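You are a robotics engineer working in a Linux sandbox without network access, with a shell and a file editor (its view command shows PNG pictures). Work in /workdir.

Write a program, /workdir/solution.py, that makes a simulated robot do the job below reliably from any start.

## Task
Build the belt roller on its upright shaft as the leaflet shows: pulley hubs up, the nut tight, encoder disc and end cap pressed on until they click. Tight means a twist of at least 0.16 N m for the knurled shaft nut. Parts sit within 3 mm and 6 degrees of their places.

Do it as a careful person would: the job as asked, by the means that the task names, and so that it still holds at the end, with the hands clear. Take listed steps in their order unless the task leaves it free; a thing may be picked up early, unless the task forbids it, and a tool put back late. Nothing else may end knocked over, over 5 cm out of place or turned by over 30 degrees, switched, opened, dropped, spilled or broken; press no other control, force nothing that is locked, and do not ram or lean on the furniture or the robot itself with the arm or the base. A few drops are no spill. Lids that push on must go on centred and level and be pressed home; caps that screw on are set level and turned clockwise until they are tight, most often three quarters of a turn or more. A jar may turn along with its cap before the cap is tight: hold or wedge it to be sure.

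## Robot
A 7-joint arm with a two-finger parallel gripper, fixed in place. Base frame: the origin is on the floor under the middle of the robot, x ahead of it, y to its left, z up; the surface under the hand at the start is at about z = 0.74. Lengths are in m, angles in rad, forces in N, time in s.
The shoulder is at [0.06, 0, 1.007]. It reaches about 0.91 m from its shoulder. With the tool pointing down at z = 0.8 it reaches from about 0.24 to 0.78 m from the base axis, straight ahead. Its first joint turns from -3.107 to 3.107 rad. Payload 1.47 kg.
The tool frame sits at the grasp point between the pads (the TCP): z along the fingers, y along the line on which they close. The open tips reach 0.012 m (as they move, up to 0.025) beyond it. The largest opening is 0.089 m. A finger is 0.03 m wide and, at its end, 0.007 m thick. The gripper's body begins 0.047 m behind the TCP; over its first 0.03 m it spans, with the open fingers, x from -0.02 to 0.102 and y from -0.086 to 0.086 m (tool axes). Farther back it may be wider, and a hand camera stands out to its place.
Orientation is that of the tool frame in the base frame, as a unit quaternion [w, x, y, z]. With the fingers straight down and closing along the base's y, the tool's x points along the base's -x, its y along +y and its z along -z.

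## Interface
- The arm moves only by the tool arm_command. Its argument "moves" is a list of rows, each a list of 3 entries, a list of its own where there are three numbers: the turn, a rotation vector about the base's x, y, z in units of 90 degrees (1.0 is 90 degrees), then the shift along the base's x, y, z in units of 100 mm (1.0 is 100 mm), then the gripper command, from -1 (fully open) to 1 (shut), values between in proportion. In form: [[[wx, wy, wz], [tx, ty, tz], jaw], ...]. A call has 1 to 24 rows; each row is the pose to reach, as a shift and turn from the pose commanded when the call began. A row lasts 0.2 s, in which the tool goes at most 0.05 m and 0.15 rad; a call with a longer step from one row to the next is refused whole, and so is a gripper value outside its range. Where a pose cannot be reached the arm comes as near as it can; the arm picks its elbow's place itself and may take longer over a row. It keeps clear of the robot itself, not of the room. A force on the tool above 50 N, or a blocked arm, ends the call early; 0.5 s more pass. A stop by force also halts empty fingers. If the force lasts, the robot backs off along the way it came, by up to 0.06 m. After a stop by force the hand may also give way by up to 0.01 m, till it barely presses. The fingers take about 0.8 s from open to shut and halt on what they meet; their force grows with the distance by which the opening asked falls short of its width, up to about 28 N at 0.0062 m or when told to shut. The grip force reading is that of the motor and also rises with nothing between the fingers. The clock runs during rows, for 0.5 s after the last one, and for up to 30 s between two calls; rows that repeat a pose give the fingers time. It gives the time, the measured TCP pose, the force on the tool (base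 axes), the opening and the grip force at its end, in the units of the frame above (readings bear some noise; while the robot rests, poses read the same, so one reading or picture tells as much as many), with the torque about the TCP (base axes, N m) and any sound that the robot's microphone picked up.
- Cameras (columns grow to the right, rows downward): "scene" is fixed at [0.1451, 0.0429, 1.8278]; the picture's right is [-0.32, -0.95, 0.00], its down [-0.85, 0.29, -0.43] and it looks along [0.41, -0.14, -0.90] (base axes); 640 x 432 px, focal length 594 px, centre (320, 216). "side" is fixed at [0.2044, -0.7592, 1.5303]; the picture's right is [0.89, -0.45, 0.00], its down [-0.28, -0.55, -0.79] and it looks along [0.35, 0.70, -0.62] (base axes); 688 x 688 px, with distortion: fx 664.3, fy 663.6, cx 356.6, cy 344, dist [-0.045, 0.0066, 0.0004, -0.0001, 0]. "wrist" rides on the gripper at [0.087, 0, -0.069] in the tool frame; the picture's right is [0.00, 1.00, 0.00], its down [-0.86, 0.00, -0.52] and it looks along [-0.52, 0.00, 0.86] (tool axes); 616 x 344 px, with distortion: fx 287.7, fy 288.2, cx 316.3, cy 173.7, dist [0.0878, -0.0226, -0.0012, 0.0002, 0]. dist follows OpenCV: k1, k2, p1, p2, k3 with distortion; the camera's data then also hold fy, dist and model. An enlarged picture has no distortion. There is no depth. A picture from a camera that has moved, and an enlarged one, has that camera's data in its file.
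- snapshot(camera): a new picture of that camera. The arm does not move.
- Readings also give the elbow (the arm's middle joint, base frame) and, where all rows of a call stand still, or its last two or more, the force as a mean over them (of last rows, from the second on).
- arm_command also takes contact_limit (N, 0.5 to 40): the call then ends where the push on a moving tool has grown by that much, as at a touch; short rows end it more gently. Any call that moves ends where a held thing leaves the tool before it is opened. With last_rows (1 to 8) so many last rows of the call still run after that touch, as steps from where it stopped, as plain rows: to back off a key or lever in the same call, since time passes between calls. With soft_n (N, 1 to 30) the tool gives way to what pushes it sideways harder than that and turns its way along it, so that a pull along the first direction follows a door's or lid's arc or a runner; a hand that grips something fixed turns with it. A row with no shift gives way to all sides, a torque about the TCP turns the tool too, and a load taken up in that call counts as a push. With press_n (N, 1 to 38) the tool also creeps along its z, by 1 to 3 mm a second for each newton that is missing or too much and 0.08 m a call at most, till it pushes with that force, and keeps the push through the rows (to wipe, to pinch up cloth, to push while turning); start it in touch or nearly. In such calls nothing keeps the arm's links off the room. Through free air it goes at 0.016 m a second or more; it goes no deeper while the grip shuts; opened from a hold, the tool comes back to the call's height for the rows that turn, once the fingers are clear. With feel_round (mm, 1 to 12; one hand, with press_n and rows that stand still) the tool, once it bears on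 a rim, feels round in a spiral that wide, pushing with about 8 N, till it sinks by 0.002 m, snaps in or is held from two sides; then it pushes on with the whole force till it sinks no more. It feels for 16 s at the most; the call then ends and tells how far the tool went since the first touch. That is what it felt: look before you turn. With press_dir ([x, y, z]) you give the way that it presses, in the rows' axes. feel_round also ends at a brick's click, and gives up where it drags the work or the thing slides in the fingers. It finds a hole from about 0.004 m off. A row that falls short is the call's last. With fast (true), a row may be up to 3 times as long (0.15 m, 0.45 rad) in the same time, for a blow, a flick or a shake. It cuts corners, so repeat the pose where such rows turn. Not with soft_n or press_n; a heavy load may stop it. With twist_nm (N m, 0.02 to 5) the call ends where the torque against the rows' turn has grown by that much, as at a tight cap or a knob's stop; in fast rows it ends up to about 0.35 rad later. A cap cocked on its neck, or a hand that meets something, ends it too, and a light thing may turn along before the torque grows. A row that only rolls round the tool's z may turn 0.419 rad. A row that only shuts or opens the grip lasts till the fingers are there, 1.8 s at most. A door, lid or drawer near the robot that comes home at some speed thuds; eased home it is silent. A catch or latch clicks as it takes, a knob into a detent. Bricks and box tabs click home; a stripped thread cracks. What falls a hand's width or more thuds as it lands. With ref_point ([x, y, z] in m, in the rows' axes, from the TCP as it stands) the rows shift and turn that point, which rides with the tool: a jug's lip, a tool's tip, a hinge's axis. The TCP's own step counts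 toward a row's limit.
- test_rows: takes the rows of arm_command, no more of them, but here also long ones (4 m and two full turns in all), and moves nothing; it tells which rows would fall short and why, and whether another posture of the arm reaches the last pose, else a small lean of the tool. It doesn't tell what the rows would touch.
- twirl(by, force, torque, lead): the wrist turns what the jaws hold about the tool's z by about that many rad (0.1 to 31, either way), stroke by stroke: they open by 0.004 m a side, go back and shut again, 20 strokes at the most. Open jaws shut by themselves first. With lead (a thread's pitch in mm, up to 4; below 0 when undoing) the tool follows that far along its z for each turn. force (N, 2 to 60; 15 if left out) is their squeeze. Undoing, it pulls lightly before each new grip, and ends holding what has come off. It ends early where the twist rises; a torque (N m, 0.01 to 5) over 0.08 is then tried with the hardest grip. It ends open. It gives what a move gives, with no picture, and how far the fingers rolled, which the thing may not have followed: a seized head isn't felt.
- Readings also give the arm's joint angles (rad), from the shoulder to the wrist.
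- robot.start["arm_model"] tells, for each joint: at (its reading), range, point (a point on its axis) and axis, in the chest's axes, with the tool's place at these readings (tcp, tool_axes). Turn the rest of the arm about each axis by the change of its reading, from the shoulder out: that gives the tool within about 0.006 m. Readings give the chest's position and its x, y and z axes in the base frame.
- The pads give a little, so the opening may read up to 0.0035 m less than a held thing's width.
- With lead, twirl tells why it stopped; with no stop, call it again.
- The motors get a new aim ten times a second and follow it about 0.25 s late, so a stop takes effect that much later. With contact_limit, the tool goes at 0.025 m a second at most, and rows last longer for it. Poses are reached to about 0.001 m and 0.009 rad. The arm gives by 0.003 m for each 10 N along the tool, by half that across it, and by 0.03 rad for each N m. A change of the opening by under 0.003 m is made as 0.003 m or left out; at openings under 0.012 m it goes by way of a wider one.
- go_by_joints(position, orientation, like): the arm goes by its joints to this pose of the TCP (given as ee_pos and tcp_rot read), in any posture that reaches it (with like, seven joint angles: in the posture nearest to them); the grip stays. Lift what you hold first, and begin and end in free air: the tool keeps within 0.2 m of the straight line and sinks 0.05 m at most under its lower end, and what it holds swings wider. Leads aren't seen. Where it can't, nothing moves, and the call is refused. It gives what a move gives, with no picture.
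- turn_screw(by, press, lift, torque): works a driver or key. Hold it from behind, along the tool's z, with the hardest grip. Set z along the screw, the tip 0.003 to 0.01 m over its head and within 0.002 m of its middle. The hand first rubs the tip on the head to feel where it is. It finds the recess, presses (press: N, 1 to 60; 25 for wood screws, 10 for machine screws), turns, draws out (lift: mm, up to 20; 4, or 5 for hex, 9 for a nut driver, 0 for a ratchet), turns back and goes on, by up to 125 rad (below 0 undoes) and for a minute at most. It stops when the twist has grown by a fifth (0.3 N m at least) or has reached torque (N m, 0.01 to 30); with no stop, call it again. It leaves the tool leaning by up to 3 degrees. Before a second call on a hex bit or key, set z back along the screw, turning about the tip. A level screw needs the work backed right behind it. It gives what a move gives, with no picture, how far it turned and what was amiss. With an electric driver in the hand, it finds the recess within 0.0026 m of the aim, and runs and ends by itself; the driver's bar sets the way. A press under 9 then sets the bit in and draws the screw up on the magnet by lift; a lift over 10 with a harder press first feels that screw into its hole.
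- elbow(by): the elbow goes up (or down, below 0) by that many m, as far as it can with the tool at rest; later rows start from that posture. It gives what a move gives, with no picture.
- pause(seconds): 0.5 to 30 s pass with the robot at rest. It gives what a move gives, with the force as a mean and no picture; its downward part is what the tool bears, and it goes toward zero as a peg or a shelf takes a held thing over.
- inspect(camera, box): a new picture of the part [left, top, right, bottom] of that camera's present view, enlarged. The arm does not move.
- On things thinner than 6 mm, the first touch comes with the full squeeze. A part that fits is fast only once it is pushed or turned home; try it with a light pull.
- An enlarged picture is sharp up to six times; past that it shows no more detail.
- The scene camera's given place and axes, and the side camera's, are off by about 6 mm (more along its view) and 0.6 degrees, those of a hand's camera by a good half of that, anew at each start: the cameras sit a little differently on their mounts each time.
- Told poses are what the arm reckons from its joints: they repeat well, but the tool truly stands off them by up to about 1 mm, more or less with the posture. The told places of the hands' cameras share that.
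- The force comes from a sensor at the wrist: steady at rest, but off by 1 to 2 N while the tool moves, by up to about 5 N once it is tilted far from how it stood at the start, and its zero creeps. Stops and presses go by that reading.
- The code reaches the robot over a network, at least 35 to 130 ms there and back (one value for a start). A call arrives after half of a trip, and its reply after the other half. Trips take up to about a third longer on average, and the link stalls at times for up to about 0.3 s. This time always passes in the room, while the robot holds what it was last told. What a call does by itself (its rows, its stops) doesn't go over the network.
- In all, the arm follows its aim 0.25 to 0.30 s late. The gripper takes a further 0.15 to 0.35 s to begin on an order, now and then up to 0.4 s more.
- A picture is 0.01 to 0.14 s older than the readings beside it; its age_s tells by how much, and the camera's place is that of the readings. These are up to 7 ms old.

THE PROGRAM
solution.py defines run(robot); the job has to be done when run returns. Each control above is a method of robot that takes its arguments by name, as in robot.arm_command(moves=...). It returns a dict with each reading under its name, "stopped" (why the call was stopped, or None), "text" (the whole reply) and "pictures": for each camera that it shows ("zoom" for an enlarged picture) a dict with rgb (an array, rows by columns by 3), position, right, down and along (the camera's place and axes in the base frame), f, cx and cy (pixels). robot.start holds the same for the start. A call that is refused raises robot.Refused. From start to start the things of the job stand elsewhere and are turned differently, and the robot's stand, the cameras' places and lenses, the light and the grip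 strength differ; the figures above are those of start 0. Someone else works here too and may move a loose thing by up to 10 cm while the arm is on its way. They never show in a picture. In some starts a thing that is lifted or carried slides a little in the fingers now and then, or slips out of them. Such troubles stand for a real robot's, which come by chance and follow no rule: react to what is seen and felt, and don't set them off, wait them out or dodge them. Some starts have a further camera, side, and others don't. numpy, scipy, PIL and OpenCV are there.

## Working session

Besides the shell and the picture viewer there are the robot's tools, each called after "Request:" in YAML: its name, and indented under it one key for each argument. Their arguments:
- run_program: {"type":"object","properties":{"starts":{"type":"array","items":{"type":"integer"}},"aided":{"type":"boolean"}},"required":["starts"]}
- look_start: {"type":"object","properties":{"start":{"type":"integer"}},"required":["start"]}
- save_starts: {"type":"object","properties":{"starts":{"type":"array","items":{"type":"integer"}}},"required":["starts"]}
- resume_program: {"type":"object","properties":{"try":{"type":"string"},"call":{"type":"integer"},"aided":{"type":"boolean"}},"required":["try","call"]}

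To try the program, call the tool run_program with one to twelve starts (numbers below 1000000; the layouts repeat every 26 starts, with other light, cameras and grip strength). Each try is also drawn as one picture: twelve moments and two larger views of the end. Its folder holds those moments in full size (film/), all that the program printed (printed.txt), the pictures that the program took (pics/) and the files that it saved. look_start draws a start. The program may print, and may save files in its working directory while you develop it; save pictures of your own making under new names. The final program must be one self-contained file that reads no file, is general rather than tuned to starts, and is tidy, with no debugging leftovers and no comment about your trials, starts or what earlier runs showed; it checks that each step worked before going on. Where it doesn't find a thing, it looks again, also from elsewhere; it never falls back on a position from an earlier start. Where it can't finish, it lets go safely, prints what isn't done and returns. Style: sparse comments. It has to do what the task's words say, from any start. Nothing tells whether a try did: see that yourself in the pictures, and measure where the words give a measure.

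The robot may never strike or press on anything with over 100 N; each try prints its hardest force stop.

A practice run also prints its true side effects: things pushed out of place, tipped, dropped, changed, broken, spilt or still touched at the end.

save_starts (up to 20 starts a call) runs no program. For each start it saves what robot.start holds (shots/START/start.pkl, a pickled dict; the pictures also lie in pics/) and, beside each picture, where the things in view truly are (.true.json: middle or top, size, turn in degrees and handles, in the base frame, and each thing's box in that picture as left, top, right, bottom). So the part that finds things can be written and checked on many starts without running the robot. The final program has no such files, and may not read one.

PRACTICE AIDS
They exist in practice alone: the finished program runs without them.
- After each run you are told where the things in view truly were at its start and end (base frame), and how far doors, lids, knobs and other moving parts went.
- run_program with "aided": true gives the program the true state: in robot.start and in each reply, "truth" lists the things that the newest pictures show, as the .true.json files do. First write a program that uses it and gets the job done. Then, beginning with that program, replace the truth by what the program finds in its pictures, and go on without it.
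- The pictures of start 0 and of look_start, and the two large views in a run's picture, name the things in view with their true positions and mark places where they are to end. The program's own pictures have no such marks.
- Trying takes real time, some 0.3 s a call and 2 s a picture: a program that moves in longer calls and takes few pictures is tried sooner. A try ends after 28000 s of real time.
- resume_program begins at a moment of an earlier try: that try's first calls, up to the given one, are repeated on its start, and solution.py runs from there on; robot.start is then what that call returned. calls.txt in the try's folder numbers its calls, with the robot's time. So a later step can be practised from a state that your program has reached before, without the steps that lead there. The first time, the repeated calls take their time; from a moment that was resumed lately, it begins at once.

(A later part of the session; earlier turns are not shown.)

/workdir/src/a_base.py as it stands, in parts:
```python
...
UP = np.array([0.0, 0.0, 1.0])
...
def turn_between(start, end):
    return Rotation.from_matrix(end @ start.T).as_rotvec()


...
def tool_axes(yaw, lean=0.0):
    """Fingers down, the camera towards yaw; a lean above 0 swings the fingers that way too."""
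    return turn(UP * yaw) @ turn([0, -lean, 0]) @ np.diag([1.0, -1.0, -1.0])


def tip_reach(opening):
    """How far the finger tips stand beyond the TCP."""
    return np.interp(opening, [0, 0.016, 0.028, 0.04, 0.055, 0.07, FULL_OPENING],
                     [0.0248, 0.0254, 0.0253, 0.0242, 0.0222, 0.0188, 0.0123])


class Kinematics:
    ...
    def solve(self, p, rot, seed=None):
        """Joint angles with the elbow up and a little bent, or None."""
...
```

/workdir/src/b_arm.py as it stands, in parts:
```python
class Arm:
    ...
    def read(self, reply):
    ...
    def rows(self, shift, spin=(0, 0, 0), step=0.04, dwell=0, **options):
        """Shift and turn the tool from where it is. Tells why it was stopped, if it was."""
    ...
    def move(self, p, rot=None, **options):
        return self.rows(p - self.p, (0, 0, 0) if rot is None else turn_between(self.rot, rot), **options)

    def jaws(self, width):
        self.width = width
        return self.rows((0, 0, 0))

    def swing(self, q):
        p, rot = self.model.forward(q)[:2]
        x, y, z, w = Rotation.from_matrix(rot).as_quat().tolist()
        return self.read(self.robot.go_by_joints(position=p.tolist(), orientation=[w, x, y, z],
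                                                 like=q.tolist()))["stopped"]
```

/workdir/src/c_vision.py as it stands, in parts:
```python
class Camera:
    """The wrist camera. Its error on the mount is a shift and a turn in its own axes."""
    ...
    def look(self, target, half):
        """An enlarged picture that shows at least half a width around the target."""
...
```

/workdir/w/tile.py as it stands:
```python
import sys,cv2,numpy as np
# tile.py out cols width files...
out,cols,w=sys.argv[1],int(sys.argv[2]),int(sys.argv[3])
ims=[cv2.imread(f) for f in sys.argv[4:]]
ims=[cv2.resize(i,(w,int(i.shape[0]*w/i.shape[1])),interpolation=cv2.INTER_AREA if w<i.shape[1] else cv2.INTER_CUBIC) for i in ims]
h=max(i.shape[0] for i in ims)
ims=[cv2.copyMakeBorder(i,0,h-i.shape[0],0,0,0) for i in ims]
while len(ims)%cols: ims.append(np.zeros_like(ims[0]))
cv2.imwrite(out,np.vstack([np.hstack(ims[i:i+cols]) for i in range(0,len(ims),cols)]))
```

View /workdir/w/a.png

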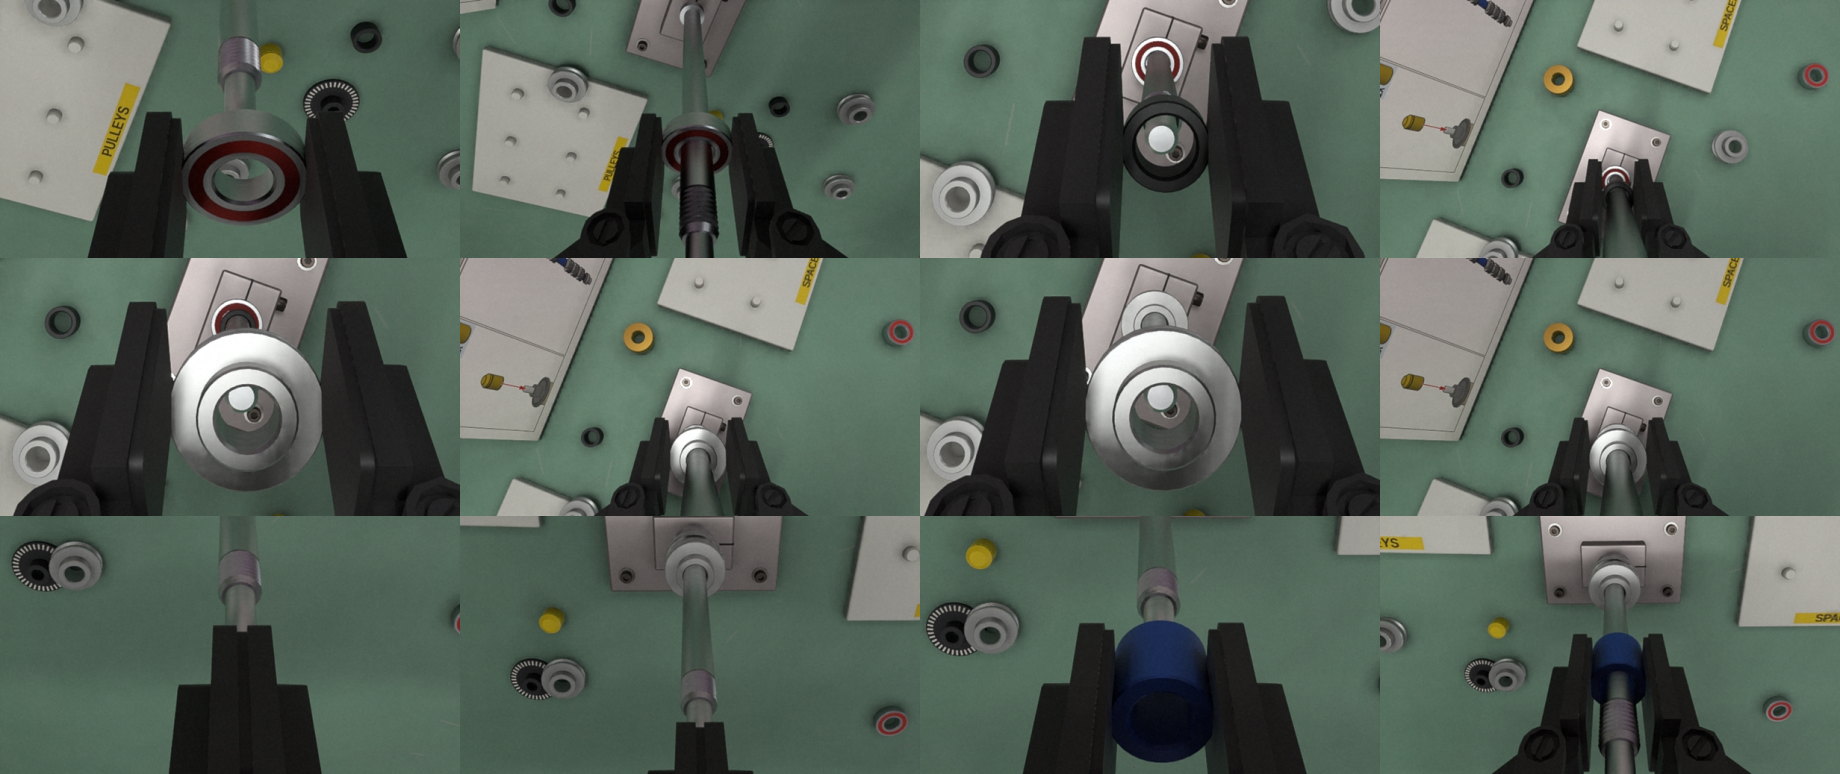

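```bash
cd /workdir && cat > w/e8.py <<'EOF'


import pickle
def run(robot):
    arm=Arm(robot); cam=Camera(arm)
    dims={'ball bearing':(0.028,0.008),'short spacer':(0.019,0.010),'belt pulley':(0.034,0.016),'long spacer':(0.021,0.022),'nut':(0.030,0.013),'disc':(0.016,0.012),'cap':(0.016,0.015)}
    shaft=np.array([0.6347,-0.0552,0.9647])
    def say(tag):
        r=arm.reply
        print(tag,arm.p.round(4),'F',arm.force.round(1),'M',np.round(r['moment'],3),'open',arm.opening,r['grasp_force'],r['stopped'],[l for l in r['text'].split('\n') if 'heard' in l])
    def go(p,rot):
        q=arm.model.solve(np.array(p),rot)
        if q is None: print('NO IK',p); raise SystemExit
        if arm.swing(q): say('SWING')
        arm.move(np.array(p),rot)
    stack=0.774+0.104
    for name,c,yaw,via in [('belt pulley',(0.714,0.053,0.756),0,(0.62,0.10)),('belt pulley',(0.519,0.05,0.7505),0,None),('short spacer',(0.733,-0.019,0.745),75,(0.64,0.10)),('ball bearing',(0.472,-0.226,0.744),0,None),('nut',(0.723,-0.129,0.7465),-75,(0.62,-0.22))]:
        c=np.array(c); d,h=dims[name]
        rot=tool_axes(np.radians(yaw if name!='belt pulley' or via is None else 70),0)
        p=c-UP*(h/2-0.0012)+UP*tip_reach(d)
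        held=rot.T@(c-p)
        arm.jaws(d+0.012)
        if via:
            go([*via,1.03],rot); arm.move(np.array([*via,0.83]),rot,contact_limit=10); say('via'); arm.move(np.r_[p[:2],0.83],rot,contact_limit=10); say('over')
        else: go([p[0],p[1],1.03],rot)
        arm.move(p+UP*0.02,rot); arm.move(p,rot,contact_limit=6); say('down')
        arm.jaws(0); say(name)
        arm.move(np.r_[p[:2],0.83],rot)
        if via: arm.move(np.array([*via,0.83]),rot); say('via')
        arm.move(np.r_[arm.p[:2],1.03],rot)
        rot=tool_axes(0,0)
        above=shaft+UP*(h/2+0.006)-rot@held
        go(above+UP*0.03,rot); arm.move(above,rot); say('above')
        cam.look(shaft,0.03)
        if name=='nut': break
        z=max(shaft[2]-0.06,stack+h/2+0.001)
        arm.move(above+UP*(z-shaft[2]-h/2-0.006),rot,contact_limit=8); say('deep')
        arm.jaws(d+0.012); say('open')
        arm.move(above+UP*0.04,rot); say('up')
        stack+=h
EOF
cat src/a_base.py src/b_arm.py src/c_vision.py w/e8.py > solution.py; tail -3 runs/012_start0/calls.txt
```

```text
126 197.9 s arm_command
127 199.2 s arm_command
128 200.6 s arm_command
```

Request:
resume_program:
  try: "012_start0"
  call: 127

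```text
start 0: the program crashed; ended at 199 s after 0 calls; force stops 0; side effects: none; picture: runs/013_start0/film.png
truly, at the start (base frame, m): ball bearing middle [0.472, -0.226, 0.744], turned -63.0 degrees; short spacer middle [0.518, 0.016, 0.745], turned 128.0 degrees; belt pulley middle [0.59, 0.228, 0.748], turned 149.0 degrees; belt pulley middle [0.446, -0.007, 0.748], turned -28.0 degrees; belt pulley middle [0.714, 0.053, 0.756], turned 46.0 degrees; long spacer middle [0.628, -0.422, 0.751], turned 159.0 degrees; belt pulley middle [0.564, 0.159, 0.748], turned -158.0 degrees; belt pulley middle [0.534, -0.124, 0.748], turned 177.0 degrees; belt pulley middle [0.397, 0.097, 0.748], turned -39.0 degrees; short spacer middle [0.733, -0.019, 0.745], turned 19.0 degrees; ball bearing middle [0.426, -0.104, 0.744], turned -44.0 degrees; knurled shaft nut middle [0.723, -0.129, 0.746], turned 4.0 degrees; encoder disc middle [0.515, 0.075, 0.746], turned -103.0 degrees; shaft end cap middle [0.571, 0.051, 0.747], turned -111.0 degrees
truly, at the end (base frame, m): ball bearing middle [0.472, -0.226, 0.744], turned -63.0 degrees; short spacer middle [0.635, -0.055, 0.787], turned 122.0 degrees; belt pulley middle [0.635, -0.055, 0.87], turned 145.0 degrees; belt pulley middle [0.635, -0.055, 0.816], turned -27.0 degrees; belt pulley middle [0.714, 0.053, 0.756], turned 46.0 degrees; long spacer middle [0.635, -0.055, 0.835], turned -161.0 degrees; belt pulley middle [0.635, -0.055, 0.854], turned -161.0 degrees; belt pulley middle [0.635, -0.055, 0.8], turned 152.0 degrees; belt pulley middle [0.519, 0.05, 0.75], turned -22.0 degrees; short spacer middle [0.733, -0.019, 0.745], turned 19.0 degrees; ball bearing middle [0.635, -0.055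, 0.778], turned -41.0 degrees; knurled shaft nut middle [0.723, -0.129, 0.746], turned 4.0 degrees; encoder disc middle [0.515, 0.075, 0.746], turned -104.0 degrees; shaft end cap middle [0.571, 0.051, 0.747], turned -111.0 degrees; leaflet middle [0.879, -0.207, 0.873], turned -90.0 degrees; spacer board middle [0.645, -0.265, 0.747], turned -90.0 degrees
Traceback (most recent call last):
  File "solution.py", line 352, in run
    arm=Arm(robot); cam=Camera(arm)
                        ~~~~~~^^^^^
  File "solution.py", line 155, in __init__
    self.lens = arm.robot.start["pictures"]["wrist"]
                ~~~~~~~~~~~~~~~~~~~~~~~~~~~^^^^^^^^^
KeyError: 'wrist'
```

```bash
cd /workdir && sed -i 's/self.lens = arm.robot.start\["pictures"\]\["wrist"\]/self.lens = arm.robot.snapshot(camera="wrist")["pictures"]["wrist"]/' src/c_vision.py && sed -i 's/^    stack=0.774+0.104/    arm.width=0.046; arm.move(np.r_[arm.p[:2],1.037]); stack=0.774+0.104/' w/e8.py && cat src/a_base.py src/b_arm.py src/c_vision.py w/e8.py > solution.py
```

```text
(no output)
```

Request:
resume_program:
  try: "012_start0"
  call: 127

```text
start 0: the program ran to its end; ended at 357 s after 83 calls; force stops 0; side effects: none; picture: runs/014_start0/film.png
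truly, at the start (base frame, m): ball bearing middle [0.472, -0.226, 0.744], turned -63.0 degrees; short spacer middle [0.518, 0.016, 0.745], turned 128.0 degrees; belt pulley middle [0.59, 0.228, 0.748], turned 149.0 degrees; belt pulley middle [0.446, -0.007, 0.748], turned -28.0 degrees; belt pulley middle [0.714, 0.053, 0.756], turned 46.0 degrees; long spacer middle [0.628, -0.422, 0.751], turned 159.0 degrees; belt pulley middle [0.564, 0.159, 0.748], turned -158.0 degrees; belt pulley middle [0.534, -0.124, 0.748], turned 177.0 degrees; belt pulley middle [0.397, 0.097, 0.748], turned -39.0 degrees; short spacer middle [0.733, -0.019, 0.745], turned 19.0 degrees; ball bearing middle [0.426, -0.104, 0.744], turned -44.0 degrees; knurled shaft nut middle [0.723, -0.129, 0.746], turned 4.0 degrees; encoder disc middle [0.515, 0.075, 0.746], turned -103.0 degrees; shaft end cap middle [0.571, 0.051, 0.747], turned -111.0 degrees
truly, at the end (base frame, m): ball bearing middle [0.635, -0.055, 0.923], turned -64.0 degrees; belt pulley middle [0.635, -0.055, 0.869], turned 145.0 degrees; belt pulley middle [0.635, -0.055, 0.816], turned -27.0 degrees; belt pulley middle [0.635, -0.055, 0.885], turned -19.0 degrees; long spacer middle [0.635, -0.055, 0.834], turned -161.0 degrees; belt pulley middle [0.635, -0.055, 0.853], turned -162.0 degrees; belt pulley middle [0.635, -0.055, 0.8], turned 152.0 degrees; belt pulley middle [0.635, -0.055, 0.901], turned -21.0 degrees; short spacer middle [0.635, -0.055, 0.914], turned -55.0 degrees; ball bearing middle [0.635, -0.055, 0.778], turned -41.0 degrees; knurled shaft nut middle [0.725, -0.13, 0.746], turned -2.0 degrees; encoder disc middle [0.514, 0.076, 0.746], turned -104.0 degrees; shaft end cap middle [0.571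, 0.051, 0.747], turned -111.0 degrees; spacer board middle [0.645, -0.265, 0.747], turned -90.0 degrees; leaflet middle [0.879, -0.207, 0.873], turned -90.0 degrees; pulley board middle [0.719, 0.146, 0.747], turned -92.0 degrees
 the tool got []
belt pulley [0.5196 0.0495 0.7771] F [-0.4 -0.4  2.7] M [ 0.13 -0.02  0.01] open 0.0208 27.8 None []
above [ 0.6349 -0.0549  0.9953] F [-0.2 -0.9 -0.1] M [ 0.14 -0.02  0.01] open 0.0208 27.8 None []
deep [ 0.6357 -0.0551  0.928 ] F [0.4 0.3 5.5] M [ 0.1  -0.02  0.01] open 0.0208 27.8 None []
open [ 0.6357 -0.055   0.928 ] F [-0.1 -0.6  0.3] M [ 0.11 -0.06  0.01] open 0.0456 0.1 None []
up [ 0.6333 -0.0555  1.0311] F [-0.3 -0.2  0.1] M [ 0.04 -0.04  0.  ] open 0.0456 0.1 None []
via [0.6401 0.1    0.8305] F [ 0.4 -0.1  0.3] M [0.02 0.05 0.01] open 0.0308 0.0 None []
over [ 0.7321 -0.0192  0.8296] F [-0.4 -0.5 -0.2] M [ 0.07 -0.06  0.01] open 0.0308 0.1 None []
down [ 0.7336 -0.0192  0.7672] F [ 0.1 -0.3  0.1] M [0.05 0.01 0.01] open 0.0308 0.0 None []
short spacer [ 0.7336 -0.0193  0.7672] F [ 0.  -0.2  0.4] M [ 0.   -0.01  0.02] open 0.0188 27.6 None []
via [0.6403 0.0985 0.8301] F [-0.2 -0.5  0.7] M [ 0.08 -0.01  0.  ] open 0.0188 27.8 None []
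above [ 0.6343 -0.0556  0.9966] F [-0.1 -0.3  0.4] M [ 0.04 -0.01  0.01] open 0.0188 28.8 None []
deep [ 0.6348 -0.0549  0.9371] F [-0.4 -0.6 -0.2] M [ 0.1  -0.05  0.01] open 0.0188 27.7 None []
open [ 0.6348 -0.0549  0.9373] F [-0.3 -0.7 -0. ] M [ 0.11 -0.03  0.01] open 0.0308 0.0 None []
up [ 0.6348 -0.0549  1.0385] F [-0.1  0.   0.7] M [ 0.02 -0.02  0.01] open 0.0308 0.2 None []
down [ 0.4717 -0.2254  0.7663] F [-0.3 -0.7 -0.1] M [ 0.1  -0.05  0.01] open 0.04 0.0 None []
ball bearing [ 0.4718 -0.2251  0.7663] F [-0.1 -0.6  0. ] M [0.07 0.   0.01] open 0.028 28.0 None []
above [ 0.6352 -0.0554  0.9978] F [-0.8 -0.6  0.9] M [ 0.08 -0.11  0.01] open 0.028 28.2 None []
deep [ 0.6351 -0.0549  0.9467] F [ 2.3 -0.5 -0.6] M [ 0.03 -0.03  0.  ] open 0.028 27.9 None []
open [ 0.635  -0.0549  0.9466] F [ 0.1 -0.2  0. ] M [ 0.02 -0.02  0.01] open 0.04 0.0 None []
up [ 0.6344 -0.0555  1.0374] F [ 0.  -0.8 -0.2] M [0.13 0.01 0.  ] open 0.04 0.0 None []
via [ 0.6203 -0.2201  0.8297] F [-0.3 -0.3  0.2] M [ 0.05 -0.03  0.01] open 0.0428 0.1 None []
over [ 0.7229 -0.1284  0.831 ] F [-0.3 -0.6  0.2] M [ 0.09 -0.04  0.  ] open 0.0428 0.0 None []
down [ 0.7238 -0.1289  0.7663] F [-0.1 -0.4  0.2] M [ 0.06 -0.01  0.  ] open 0.0428 0.0 None []
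nut [ 0.7239 -0.1289  0.7665] F [-0.1 -0.2  0.2] M [ 0.03 -0.01  0.01] open 0.0292 27.5 None []
via [ 0.6197 -0.2195  0.8298] F [-0.3 -0.5  0.4] M [ 0.09 -0.04  0.01] open 0.0 23.0 None []
above [ 0.6349 -0.054   0.9978] F [0.1 0.3 0.7] M [-0.01  0.    0.01] open 0.0 22.2 None []
```

```bash
cd /workdir && tail -2 runs/014_start0/calls.txt; cat > w/e9.py <<'EOF'


import pickle
def run(robot):
    arm=Arm(robot); cam=Camera(arm)
    dims={'nut':(0.030,0.013),'disc':(0.016,0.012),'cap':(0.016,0.015)}
    shaft=np.array([0.6347,-0.0552,0.9647])
    def say(tag):
        r=arm.reply
        print(tag,arm.p.round(4),'F',arm.force.round(1),'M',np.round(r['moment'],3),'open',arm.opening,r['grasp_force'],r['stopped'],[l for l in r['text'].split('\n') if 'heard' in l])
    def go(p,rot):
        q=arm.model.solve(np.array(p),rot)
        if q is None: print('NO IK',p); raise SystemExit
        if arm.swing(q): say('SWING')
        arm.move(np.array(p),rot)
    arm.width=0; arm.move(np.r_[arm.p[:2],1.037])
    for name,c,yaw,via in [('nut',(0.725,-0.130,0.7465),-75,(0.62,-0.22))]:
        c=np.array(c); d,h=dims[name]
        rot=tool_axes(np.radians(yaw),0)
        p=c-UP*(h/2-0.003)+UP*tip_reach(d)
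        held=rot.T@(c-p)
        arm.jaws(d+0.012)
        if via:
            go([*via,1.03],rot); arm.move(np.array([*via,0.83]),rot,contact_limit=10); say('via'); arm.move(np.r_[p[:2],0.83],rot,contact_limit=10); say('over')
        else: go([p[0],p[1],1.03],rot)
        arm.move(p+UP*0.02,rot); arm.move(p,rot,contact_limit=6); say('down')
        arm.jaws(0); say(name)
        arm.move(np.r_[p[:2],0.83],rot)
        if via: arm.move(np.array([*via,0.83]),rot); say('via')
        arm.move(np.r_[arm.p[:2],1.03],rot)
        rot=tool_axes(0,0)
        above=shaft+UP*(h/2+0.006)-rot@held
        go(above+UP*0.03,rot); arm.move(above,rot); say('above')
        cam.look(shaft,0.03)
        arm.move(above-UP*0.045,rot,contact_limit=4); say('on'); print('nut bottom',(arm.p+arm.rot@held)[2]-h/2)
        cam.look(shaft-UP*0.02,0.03)
        for k in range(4):
            r=arm.read(robot.twirl(by=31,force=15,torque=0.22,lead=2)); print(r['text']); print('nut bottom',(arm.p+arm.rot@held)[2]-h/2)
            cam.look(shaft-UP*0.02,0.03)
            if r['stopped']: break
EOF
cat src/a_base.py src/b_arm.py src/c_vision.py w/e9.py > solution.py
```

```text
209 356.7 s arm_command
210 356.9 s inspect
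```

Request:
resume_program:
  try: "014_start0"
  call: 209

```text
start 0: the program ran to its end; ended at 397 s after 21 calls; force stops 0; side effects: none; picture: runs/015_start0/film.png
truly, at the start (base frame, m): ball bearing middle [0.472, -0.226, 0.744], turned -63.0 degrees; short spacer middle [0.518, 0.016, 0.745], turned 128.0 degrees; belt pulley middle [0.59, 0.228, 0.748], turned 149.0 degrees; belt pulley middle [0.446, -0.007, 0.748], turned -28.0 degrees; belt pulley middle [0.714, 0.053, 0.756], turned 46.0 degrees; long spacer middle [0.628, -0.422, 0.751], turned 159.0 degrees; belt pulley middle [0.564, 0.159, 0.748], turned -158.0 degrees; belt pulley middle [0.534, -0.124, 0.748], turned 177.0 degrees; belt pulley middle [0.397, 0.097, 0.748], turned -39.0 degrees; short spacer middle [0.733, -0.019, 0.745], turned 19.0 degrees; ball bearing middle [0.426, -0.104, 0.744], turned -44.0 degrees; knurled shaft nut middle [0.723, -0.129, 0.746], turned 4.0 degrees; encoder disc middle [0.515, 0.075, 0.746], turned -103.0 degrees; shaft end cap middle [0.571, 0.051, 0.747], turned -111.0 degrees
truly, at the end (base frame, m): ball bearing middle [0.635, -0.055, 0.923], turned -64.0 degrees; belt pulley middle [0.635, -0.055, 0.869], turned 145.0 degrees; belt pulley middle [0.635, -0.055, 0.816], turned -27.0 degrees; belt pulley middle [0.635, -0.055, 0.885], turned -18.0 degrees; long spacer middle [0.635, -0.055, 0.834], turned -161.0 degrees; belt pulley middle [0.635, -0.055, 0.853], turned -162.0 degrees; belt pulley middle [0.635, -0.055, 0.8], turned 152.0 degrees; belt pulley middle [0.635, -0.056, 0.901], turned -21.0 degrees; short spacer middle [0.635, -0.055, 0.914], turned -55.0 degrees; ball bearing middle [0.635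, -0.055, 0.778], turned -41.0 degrees; knurled shaft nut middle [0.635, -0.055, 0.945], turned 70.0 degrees; encoder disc middle [0.514, 0.076, 0.746], turned -102.0 degrees; shaft end cap middle [0.571, 0.051, 0.747], turned -111.0 degrees; spacer board middle [0.645, -0.265, 0.747], turned -90.0 degrees; leaflet middle [0.879, -0.207, 0.873], turned -90.0 degrees; pulley board middle [0.719, 0.146, 0.747], turned -92.0 degrees
via [ 0.6193 -0.2203  0.8293] F [-0.2 -0.2 -0.2] M [ 0.02 -0.02  0.01] open 0.0424 0.0 None []
over [ 0.725  -0.1292  0.8301] F [-0.1 -0.8  0. ] M [ 0.13 -0.02  0.  ] open 0.0424 0.0 None []
down [ 0.7248 -0.1306  0.7667] F [ 0.  -0.4  0.6] M [ 0.06 -0.01  0.01] open 0.0424 0.1 None []
nut [ 0.7249 -0.1306  0.7678] F [-0.2 -0.4  0.1] M [ 0.07 -0.06  0.  ] open 0.0 21.6 None []
via [ 0.6201 -0.2201  0.83  ] F [ 0.1 -0.4  0. ] M [0.06 0.02 0.01] open 0.0 22.9 None []
above [ 0.6346 -0.055   0.9994] F [-0.4 -0.3  0.3] M [ 0.05 -0.07  0.01] open 0.0 23.0 None []
on [ 0.6348 -0.0555  0.99  ] F [ 0.1 -0.3  0.6] M [0.05 0.03 0.  ] open 0.0 22.4 stopped in row 1: the force on the tool changed by as much as was asked; the commanded pose now lies on the row's line, as far along as the tool got []
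nut bottom 0.961883679197233
t: 397.3
ee_pos: [0.6348, -0.0555, 0.99]
tcp_rot: [-0.002, 1.0, 0.0, 0.002]
wrist_force: [0.1, -0.4, 0.2]
mean force: [0.24, -0.35, 0.2]
moment: [0.07, 0.02, 0.01]
opening: 0.0
grasp_force: 22.7
joint angles: [-0.117, 0.354, 0.023, 1.517, -0.003, 1.267, -0.093]
elbow: [0.21, -0.0158, 1.2639]
chest position: [0.0, -0.0, 1.007]
chest axes: [[1.0, 0.0, 0.0], [0.0, 1.0, 0.0], [0.0, 0.0, 1.0]]
fingers rolled: 0.0
strokes: 0
stopped: the jaws are shut, and hold nothing
nut bottom 0.961883679197233
```

```bash
cd /workdir && tail -4 runs/015_start0/calls.txt; cat > w/e10.py <<'EOF'


import pickle
def run(robot):
    arm=Arm(robot); cam=Camera(arm)
    shaft=np.array([0.6347,-0.0552,0.9647])
    def say(tag):
        r=arm.reply
        print(tag,arm.p.round(4),'F',arm.force.round(1),'M',np.round(r['moment'],3),'open',arm.opening,r['grasp_force'],r['stopped'],[l for l in r['text'].split('\n') if 'heard' in l])
    arm.width=0; arm.move(np.r_[arm.p[:2],1.0]); arm.jaws(0.042)
    rot=tool_axes(0,0)
    cam.look(shaft-UP*0.02,0.03)
    arm.move(np.r_[shaft[:2],0.9385+0.002+0.0252],rot,contact_limit=5); say('at')
    cam.look(shaft-UP*0.02,0.03)
    arm.jaws(0); say('grip')
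    for k in range(5):
        r=arm.read(robot.twirl(by=31,force=15,torque=0.22,lead=2)); print(r['text'])
        cam.look(shaft-UP*0.02,0.03)
        if r['stopped']: break
EOF
cat src/a_base.py src/b_arm.py src/c_vision.py w/e10.py > solution.py
```

```text
227 394.9 s arm_command
228 395.1 s inspect
229 397.3 s twirl
230 397.4 s inspect
```

Request:
resume_program:
  try: "015_start0"
  call: 229

```text
start 0: the program ran to its end; ended at 566 s after 13 calls; force stops 0; side effects: none; picture: runs/016_start0/film.png
truly, at the start (base frame, m): ball bearing middle [0.472, -0.226, 0.744], turned -63.0 degrees; short spacer middle [0.518, 0.016, 0.745], turned 128.0 degrees; belt pulley middle [0.59, 0.228, 0.748], turned 149.0 degrees; belt pulley middle [0.446, -0.007, 0.748], turned -28.0 degrees; belt pulley middle [0.714, 0.053, 0.756], turned 46.0 degrees; long spacer middle [0.628, -0.422, 0.751], turned 159.0 degrees; belt pulley middle [0.564, 0.159, 0.748], turned -158.0 degrees; belt pulley middle [0.534, -0.124, 0.748], turned 177.0 degrees; belt pulley middle [0.397, 0.097, 0.748], turned -39.0 degrees; short spacer middle [0.733, -0.019, 0.745], turned 19.0 degrees; ball bearing middle [0.426, -0.104, 0.744], turned -44.0 degrees; knurled shaft nut middle [0.723, -0.129, 0.746], turned 4.0 degrees; encoder disc middle [0.515, 0.075, 0.746], turned -103.0 degrees; shaft end cap middle [0.571, 0.051, 0.747], turned -111.0 degrees
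truly, at the end (base frame, m): ball bearing middle [0.635, -0.055, 0.923], turned -64.0 degrees; belt pulley middle [0.635, -0.055, 0.869], turned 145.0 degrees; belt pulley middle [0.635, -0.055, 0.816], turned -27.0 degrees; belt pulley middle [0.635, -0.055, 0.885], turned -18.0 degrees; long spacer middle [0.635, -0.055, 0.834], turned -161.0 degrees; belt pulley middle [0.635, -0.055, 0.853], turned -162.0 degrees; belt pulley middle [0.635, -0.055, 0.8], turned 152.0 degrees; belt pulley middle [0.635, -0.056, 0.901], turned -21.0 degrees; short spacer middle [0.635, -0.055, 0.914], turned -55.0 degrees; ball bearing middle [0.635, -0.055, 0.778], turned -41.0 degrees; knurled shaft nut middle [0.635, -0.055, 0.935], turned 74.0 degrees; encoder disc middle [0.514, 0.076, 0.746], turned -102.0 degrees; shaft end cap middle [0.571, 0.051, 0.747], turned -111.0 degrees; spacer board middle [0.645, -0.265, 0.747], turned -90.0 degrees; pulley board middle [0.719, 0.146, 0.747], turned -92.0 degrees; leaflet middle [0.879, -0.207, 0.873], turned -90.0 degrees
at [ 0.6347 -0.055   0.9656] F [-0.2 -0.7  0.1] M [ 0.11 -0.03  0.  ] open 0.042 0.0 None []
grip [ 0.6347 -0.0548  0.9661] F [-0.2 -0.1  0.2] M [ 0.1  -0.02  0.  ] open 0.0296 28.0 None []
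t: 468.9
ee_pos: [0.635, -0.0554, 0.961]
tcp_rot: [-0.006, -0.08, 0.997, 0.005]
wrist_force: [-0.3, -0.3, -0.2]
mean force: [-0.35, -0.22, -0.29]
moment: [0.05, -0.05, 0.0]
opening: 0.0444
grasp_force: 0.1
joint angles: [0.241, 0.407, -0.417, 1.559, 0.178, 1.225, 2.772]
elbow: [0.221, 0.0168, 1.2571]
chest position: [0.0, -0.0, 1.007]
chest axes: [[1.0, 0.0, 0.0], [0.0, 1.0, 0.0], [0.0, 0.0, 1.0]]
fingers rolled: 18.675
strokes: 7
t: 531.3
ee_pos: [0.6354, -0.055, 0.9573]
tcp_rot: [-0.002, -0.078, 0.997, 0.002]
wrist_force: [0.0, -0.9, -0.4]
mean force: [0.11, -0.6, -0.38]
moment: [0.13, 0.02, 0.0]
opening: 0.0444
grasp_force: 0.0
joint angles: [0.253, 0.405, -0.428, 1.574, 0.178, 1.204, 2.777]
elbow: [0.2198, 0.0191, 1.2571]
chest position: [0.0, -0.0, 1.007]
chest axes: [[1.0, 0.0, 0.0], [0.0, 1.0, 0.0], [0.0, 0.0, 1.0]]
fingers rolled: 15.708
strokes: 6
t: 565.5
ee_pos: [0.6353, -0.0551, 0.9569]
tcp_rot: [-0.001, 1.0, -0.004, -0.007]
wrist_force: [-0.3, -0.5, -0.1]
mean force: [-0.24, -0.69, -0.16]
moment: [0.08, -0.03, 0.01]
opening: 0.0444
grasp_force: 0.0
joint angles: [-0.08, 0.384, -0.019, 1.564, 0.009, 1.208, -0.093]
elbow: [0.2181, -0.014, 1.2586]
chest position: [0.0, -0.0, 1.007]
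chest axes: [[1.0, 0.0, 0.0], [0.0, 1.0, 0.0], [0.0, 0.0, 1.0]]
fingers rolled: 3.176
strokes: 4
stopped: the twist at the wrist rose to the torque asked for
```

```bash
cd /workdir && tail -2 runs/016_start0/calls.txt; python w/tile.py w/a.png 3 616 runs/016_start0/pics/*zoom*.png; cat > w/e11.py <<'EOF'


import pickle
def run(robot):
    arm=Arm(robot); cam=Camera(arm)
    shaft=np.array([0.6347,-0.0552,0.9647])
    def say(tag):
        r=arm.reply
        print(tag,arm.p.round(4),'F',arm.force.round(1),'M',np.round(r['moment'],3),'open',arm.opening,r['grasp_force'],r['stopped'],[l for l in r['text'].split('\n') if 'heard' in l])
    def go(p,rot):
        q=arm.model.solve(np.array(p),rot)
        if q is None: print('NO IK',p); raise SystemExit
        if arm.swing(q): say('SWING')
        arm.move(np.array(p),rot)
    arm.width=0.044; arm.jaws(0); say('grip')
    for k in range(2):
        r0=arm.rot.copy(); arm.rows((0,0,0),(0,0,-0.3),twist_nm=0.2); say('twist'); print(turn_between(r0,arm.rot))
        arm.jaws(0.044); arm.jaws(0)
    arm.jaws(0.044)
    arm.move(np.r_[arm.p[:2],1.03])
    rot=tool_axes(0,0)
    for name,c,tipz in (('disc',(0.514,0.076,0.74),0.0038),('cap',(0.571,0.051,0.74),0.003)):
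        c=np.array(c); p=c+UP*(tipz+0.0254)
        arm.jaws(0.028); go(np.r_[p[:2],1.03],rot); arm.move(p+UP*0.02,rot); arm.move(p,rot,contact_limit=5); say('down'); arm.jaws(0); say(name)
        held=c-arm.p
        cam.look(c,0.025)
        arm.move(np.r_[p[:2],1.03],rot); say('up')
        above=shaft+UP*0.005-held
        go(above+UP*0.02,rot); arm.move(above,rot); say('above'); cam.look(shaft,0.025)
        arm.move(above-UP*0.04,rot,contact_limit=4); say('touch'); print('bottom',(arm.p+held)[2])
        cam.look(shaft,0.025)
        for k in range(12):
            z=arm.p[2]
            arm.move(arm.p-UP*0.02,rot,contact_limit=4,step=0.002); say('push'); print('bottom',(arm.p+held)[2])
            if arm.force[2]>36: break
        cam.look(shaft,0.025)
        arm.move(arm.p+UP*0.008,rot); say('relax')
        arm.jaws(0.028); arm.move(np.r_[arm.p[:2],1.03],rot); cam.look(shaft,0.025)
EOF
cat src/a_base.py src/b_arm.py src/c_vision.py w/e11.py > solution.py
```

```text
241 565.5 s twirl
242 565.8 s inspect
```

View /workdir/w/a.png

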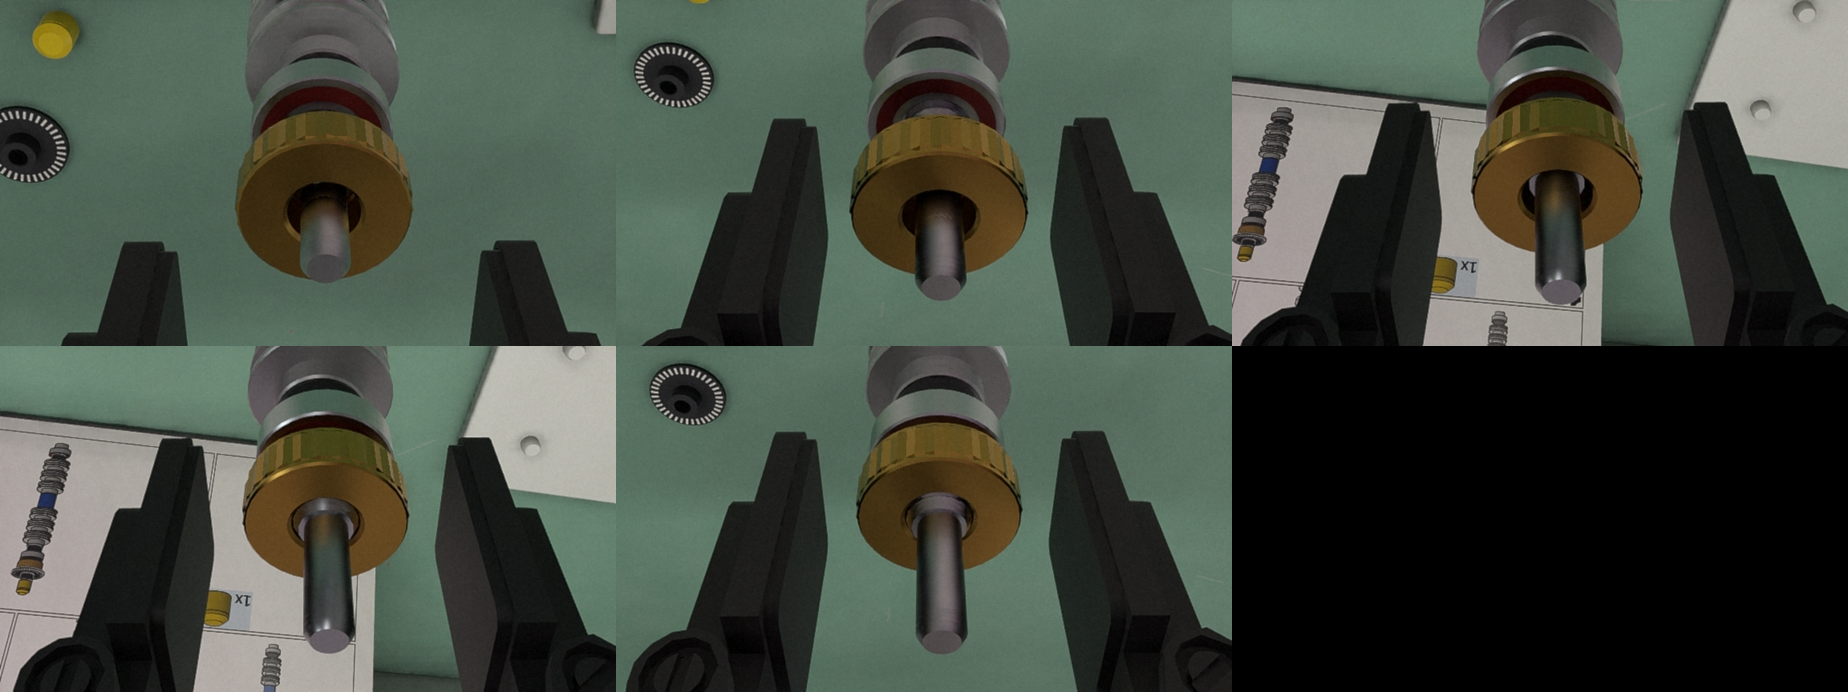

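Request:
resume_program:
  try: "016_start0"
  call: 241

```text
start 0: the program ran to its end; ended at 653 s after 72 calls; force stops 0; side effects: none; picture: runs/017_start0/film.png
truly, at the start (base frame, m): ball bearing middle [0.472, -0.226, 0.744], turned -63.0 degrees; short spacer middle [0.518, 0.016, 0.745], turned 128.0 degrees; belt pulley middle [0.59, 0.228, 0.748], turned 149.0 degrees; belt pulley middle [0.446, -0.007, 0.748], turned -28.0 degrees; belt pulley middle [0.714, 0.053, 0.756], turned 46.0 degrees; long spacer middle [0.628, -0.422, 0.751], turned 159.0 degrees; belt pulley middle [0.564, 0.159, 0.748], turned -158.0 degrees; belt pulley middle [0.534, -0.124, 0.748], turned 177.0 degrees; belt pulley middle [0.397, 0.097, 0.748], turned -39.0 degrees; short spacer middle [0.733, -0.019, 0.745], turned 19.0 degrees; ball bearing middle [0.426, -0.104, 0.744], turned -44.0 degrees; knurled shaft nut middle [0.723, -0.129, 0.746], turned 4.0 degrees; encoder disc middle [0.515, 0.075, 0.746], turned -103.0 degrees; shaft end cap middle [0.571, 0.051, 0.747], turned -111.0 degrees
truly, at the end (base frame, m): ball bearing middle [0.635, -0.055, 0.923], turned -64.0 degrees; belt pulley middle [0.635, -0.055, 0.869], turned 145.0 degrees; belt pulley middle [0.635, -0.055, 0.816], turned -27.0 degrees; belt pulley middle [0.635, -0.055, 0.885], turned -18.0 degrees; long spacer middle [0.635, -0.055, 0.834], turned -161.0 degrees; belt pulley middle [0.635, -0.055, 0.853], turned -162.0 degrees; belt pulley middle [0.635, -0.055, 0.8], turned 152.0 degrees; belt pulley middle [0.635, -0.056, 0.901], turned -21.0 degrees; short spacer middle [0.635, -0.055, 0.914], turned -55.0 degrees; ball bearing middle [0.635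, -0.055, 0.778], turned -41.0 degrees; knurled shaft nut middle [0.635, -0.055, 0.935], turned 72.0 degrees; encoder disc middle [0.635, -0.055, 0.951], turned -99.0 degrees; shaft end cap middle [0.635, -0.055, 0.964], turned -108.0 degrees; leaflet middle [0.879, -0.207, 0.873], turned -90.0 degrees; spacer board middle [0.645, -0.265, 0.747], turned -90.0 degrees; pulley board middle [0.719, 0.146, 0.747], turned -92.0 degrees
ged by as much as was asked; the commanded pose now lies on the row's line, as far along as the tool got []
bottom 0.9569
push [ 0.6345 -0.0548  0.9853] F [-0.4 -0.9  0.2] M [ 0.14 -0.03  0.01] open 0.0156 28.1 stopped in row 4: the force on the tool changed by as much as was asked; the commanded pose now lies on the row's line, as far along as the tool got []
bottom 0.9569
push [ 0.6345 -0.0548  0.9853] F [-0.4 -0.7  0.2] M [ 0.12 -0.04  0.01] open 0.0156 27.6 stopped in row 3: the force on the tool changed by as much as was asked; the commanded pose now lies on the row's line, as far along as the tool got []
bottom 0.9569
push [ 0.6345 -0.0548  0.9853] F [-0.5 -0.8 -0.1] M [ 0.14 -0.05  0.01] open 0.0156 27.6 stopped in row 3: the force on the tool changed by as much as was asked; the commanded pose now lies on the row's line, as far along as the tool got []
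bottom 0.9569
push [ 0.6345 -0.0548  0.9853] F [-0.4 -0.7  0.2] M [ 0.12 -0.03  0.  ] open 0.0156 27.7 stopped in row 3: the force on the tool changed by as much as was asked; the commanded pose now lies on the row's line, as far along as the tool got []
bottom 0.9569
push [ 0.6345 -0.0548  0.9853] F [-0.3 -0.6  0.4] M [ 0.1  -0.01  0.  ] open 0.0156 28.2 stopped in row 3: the force on the tool changed by as much as was asked; the commanded pose now lies on the row's line, as far along as the tool got []
bottom 0.9569
push [ 0.6344 -0.0547  0.9853] F [-0.3 -0.7  0.8] M [ 0.1  -0.03  0.01] open 0.0156 28.0 stopped in row 3: the force on the tool changed by as much as was asked; the commanded pose now lies on the row's line, as far along as the tool got []
bottom 0.9569
push [ 0.6343 -0.0547  0.9853] F [-0.1 -0.5  0.5] M [0.09 0.01 0.01] open 0.0156 28.3 stopped in row 3: the force on the tool changed by as much as was asked; the commanded pose now lies on the row's line, as far along as the tool got []
bottom 0.9569
push [ 0.6344 -0.0547  0.9853] F [ 0.1 -1.1  0.2] M [0.17 0.04 0.01] open 0.0156 27.7 stopped in row 3: the force on the tool changed by as much as was asked; the commanded pose now lies on the row's line, as far along as the tool got []
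bottom 0.9569
push [ 0.6343 -0.0548  0.9853] F [-0.3 -0.6  0.6] M [0.1 0.  0. ] open 0.0156 28.0 stopped in row 3: the force on the tool changed by as much as was asked; the commanded pose now lies on the row's line, as far along as the tool got []
bottom 0.9569
relax [ 0.6342 -0.0547  0.9927] F [ 0.3 -0.8 -0.4] M [0.14 0.05 0.  ] open 0.0156 27.5 None []
```

```bash
cd /workdir && cut -c1-130 runs/017_start0/printed.txt | head -24; grep -n -A3 "^cap" runs/017_start0/printed.txt | cut -c1-130; cat runs/017_start0/calls.txt | sed -n 242,300p | awk '{printf "%s:%s ", $1,$4}'; python w/tile.py w/a.png 4 460 runs/017_start0/pics/*zoom*.png
```

```text
grip [ 0.6352 -0.0549  0.957 ] F [-0.3 -0.7 -0.1] M [ 0.12 -0.04  0.  ] open 0.0292 28.5 None []
twist [ 0.6352 -0.0549  0.957 ] F [-0.2 -0.5 -0.5] M [ 0.14 -0.03 -0.26] open 0.0288 27.4 stopped in row 2: the torque grew by the
[-1.67972789e-04  2.39961127e-05 -2.39961127e-02]
twist [ 0.6352 -0.0549  0.957 ] F [ 0.2 -0.6 -0.5] M [ 0.15  0.02 -0.26] open 0.0288 28.1 stopped in row 2: the torque grew by the
[-1.81926081e-04  2.59894401e-05 -2.59894401e-02]
down [0.5141 0.0757 0.7686] F [-0.1 -1.  -0.1] M [ 0.15 -0.01  0.01] open 0.0284 0.0 None []
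disc [0.5141 0.0757 0.7686] F [-0.2 -1.  -0.1] M [ 0.16 -0.07  0.01] open 0.0156 27.7 None []
up [0.5138 0.0753 1.0295] F [-0.5 -0.9 -0.8] M [ 0.15 -0.06  0.01] open 0.0156 27.9 None []
above [ 0.6344 -0.0551  0.9983] F [-0.4 -0.9 -0.3] M [ 0.15 -0.06  0.  ] open 0.0156 28.1 None []
touch [ 0.6349 -0.0552  0.992 ] F [ 0.  -0.6 -0.8] M [0.1  0.   0.01] open 0.0156 27.8 stopped in row 1: the force on the tool cha
bottom 0.9634
push [ 0.6348 -0.0554  0.9799] F [ 0.7  0.6 -1. ] M [0.12 0.   0.  ] open 0.0156 28.2 stopped in row 9: the force on the tool chan
bottom 0.9513
push [ 0.6347 -0.0553  0.973 ] F [0.2 0.5 0. ] M [ 0.08 -0.05  0.01] open 0.0156 27.8 stopped in row 6: the force on the tool chan
bottom 0.9444
push [ 0.6347 -0.0553  0.973 ] F [0.1 0.3 0.2] M [ 0.07 -0.01  0.01] open 0.0156 28.3 stopped in row 3: the force on the tool chan
bottom 0.9444
push [ 0.6347 -0.0553  0.973 ] F [ 0.2 -0.1  0.4] M [ 0.13 -0.01  0.01] open 0.0156 27.7 stopped in row 3: the force on the tool c
bottom 0.9444
push [ 0.6347 -0.0553  0.973 ] F [ 0.  -0.4  0.4] M [ 0.15 -0.03  0.01] open 0.0156 27.7 stopped in row 3: the force on the tool c
bottom 0.9444
push [ 0.6347 -0.0553  0.973 ] F [-0.3 -0.5  0.3] M [ 0.17 -0.08  0.01] open 0.0156 28.0 stopped in row 3: the force on the tool c
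bottom 0.9444
push [ 0.6347 -0.0553  0.973 ] F [-0.1 -0.3  0.5] M [ 0.14 -0.03  0.01] open 0.0156 28.4 stopped in row 3: the force on the tool c
38:cap [0.5704 0.0512 0.7684] F [-0.3 -0.8 -0.2] M [ 0.13 -0.03  0.  ] open 0.0156 27.9 None []
39-up [0.5709 0.0504 1.0296] F [ 0.  -0.8 -1. ] M [0.12 0.   0.  ] open 0.0156 28.2 None []
40-above [ 0.634  -0.0547  0.9993] F [ 0.2 -1.  -0.1] M [0.16 0.03 0.01] open 0.0156 28.1 None []
41-touch [ 0.6344 -0.0547  0.9853] F [-0.4 -0.5  0.5] M [ 0.07 -0.02  0.01] open 0.0156 28.1 stopped in row 2: the force on the to
242:snapshot 243:arm_command 244:arm_command 245:arm_command 246:arm_command 247:arm_command 248:arm_command 249:arm_command 250:arm_command 251:arm_command 252:arm_command 253:go_by_joints 254:arm_command 255:arm_command 256:arm_command 257:arm_command 258:inspect 259:arm_command 260:go_by_joints 261:arm_command 262:arm_command 263:inspect 264:arm_command 265:inspect 266:arm_command 267:arm_command 268:arm_command 269:arm_command 270:arm_command 271:arm_command 272:arm_command 273:arm_command 274:arm_command 275:arm_command 276:arm_command 277:arm_command 278:inspect 279:arm_command 280:arm_command 281:arm_command 282:inspect 283:arm_command 284:go_by_joints 285:arm_command 286:arm_command 287:arm_command 288:arm_command 289:inspect 290:arm_command 291:go_by_joints 292:arm_command 293:arm_command 294:inspect 295:arm_command 296:inspect 297:arm_command 298:arm_command 299:arm_command 300:arm_command 
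```

View /workdir/w/a.png

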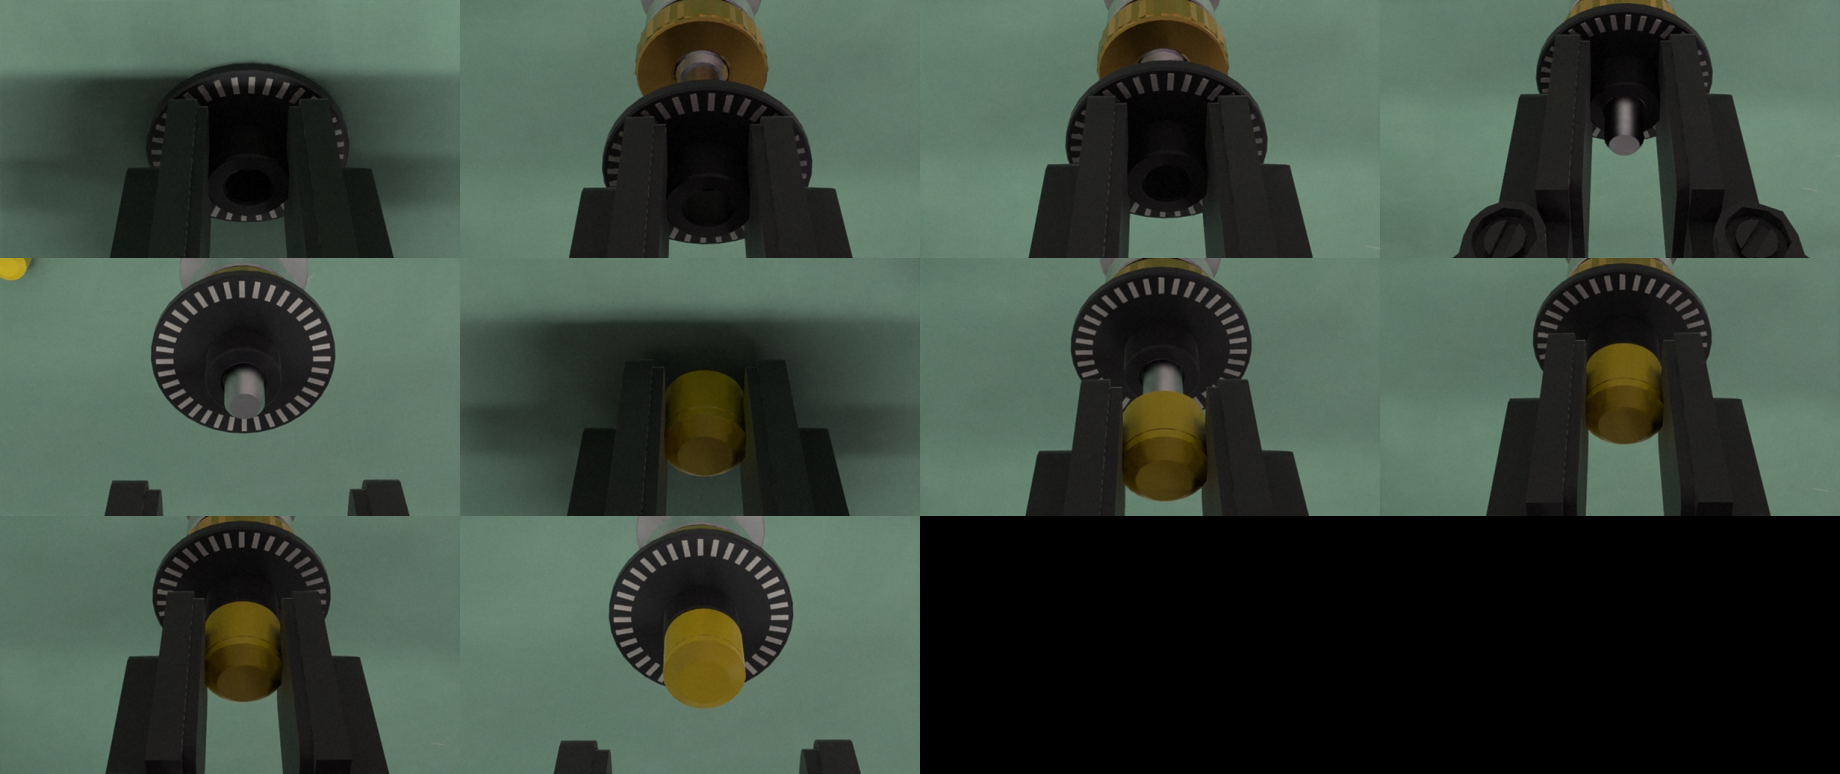

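```bash
cd /workdir && cat > w/e12.py <<'EOF'


import pickle
def run(robot):
    arm=Arm(robot); cam=Camera(arm)
    shaft=np.array([0.6347,-0.0552,0.9647])
    def say(tag):
        r=arm.reply
        print(tag,arm.p.round(4),'F',arm.force.round(1),'open',arm.opening,r['stopped'],[l for l in r['text'].split('\n') if 'heard' in l])
    def go(p,rot):
        q=arm.model.solve(np.array(p),rot)
        if arm.swing(q): say('SWING')
        arm.move(np.array(p),rot)
    arm.width=0
    rot=tool_axes(0,0)
    for k in range(16):
        arm.rows((0,0,-0.001)); say('push')
        if arm.force[2]>36: break
    arm.rows((0,0,0.001*(k+1)-0.003)); say('relax')
    arm.jaws(0.028); arm.move(np.r_[arm.p[:2],1.03],rot); cam.look(shaft,0.025)
    for name,c,tipz in (('cap',(0.571,0.051,0.74),0.003),):
        c=np.array(c); p=c+UP*(tipz+0.0254)
        arm.jaws(0.028); go(np.r_[p[:2],1.03],rot); arm.move(p+UP*0.02,rot); arm.move(p,rot,contact_limit=5); arm.jaws(0); say(name)
        held=c-arm.p
        arm.move(np.r_[p[:2],1.03],rot)
        above=shaft+UP*0.005-held
        go(above+UP*0.02,rot); arm.move(above,rot); say('above')
        arm.move(above-UP*0.04,rot,contact_limit=4); say('touch'); print('bottom',(arm.p+held)[2])
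        for k in range(16):
            arm.rows((0,0,-0.001)); say('push')
            if arm.force[2]>36: break
        cam.look(shaft,0.025)
        arm.rows((0,0,0.001*(k+1)-0.003)); say('relax')
        arm.jaws(0.028); arm.move(np.r_[arm.p[:2],1.03],rot); cam.look(shaft,0.025)
EOF
cat src/a_base.py src/b_arm.py src/c_vision.py w/e12.py > solution.py
```

```text
(no output)
```

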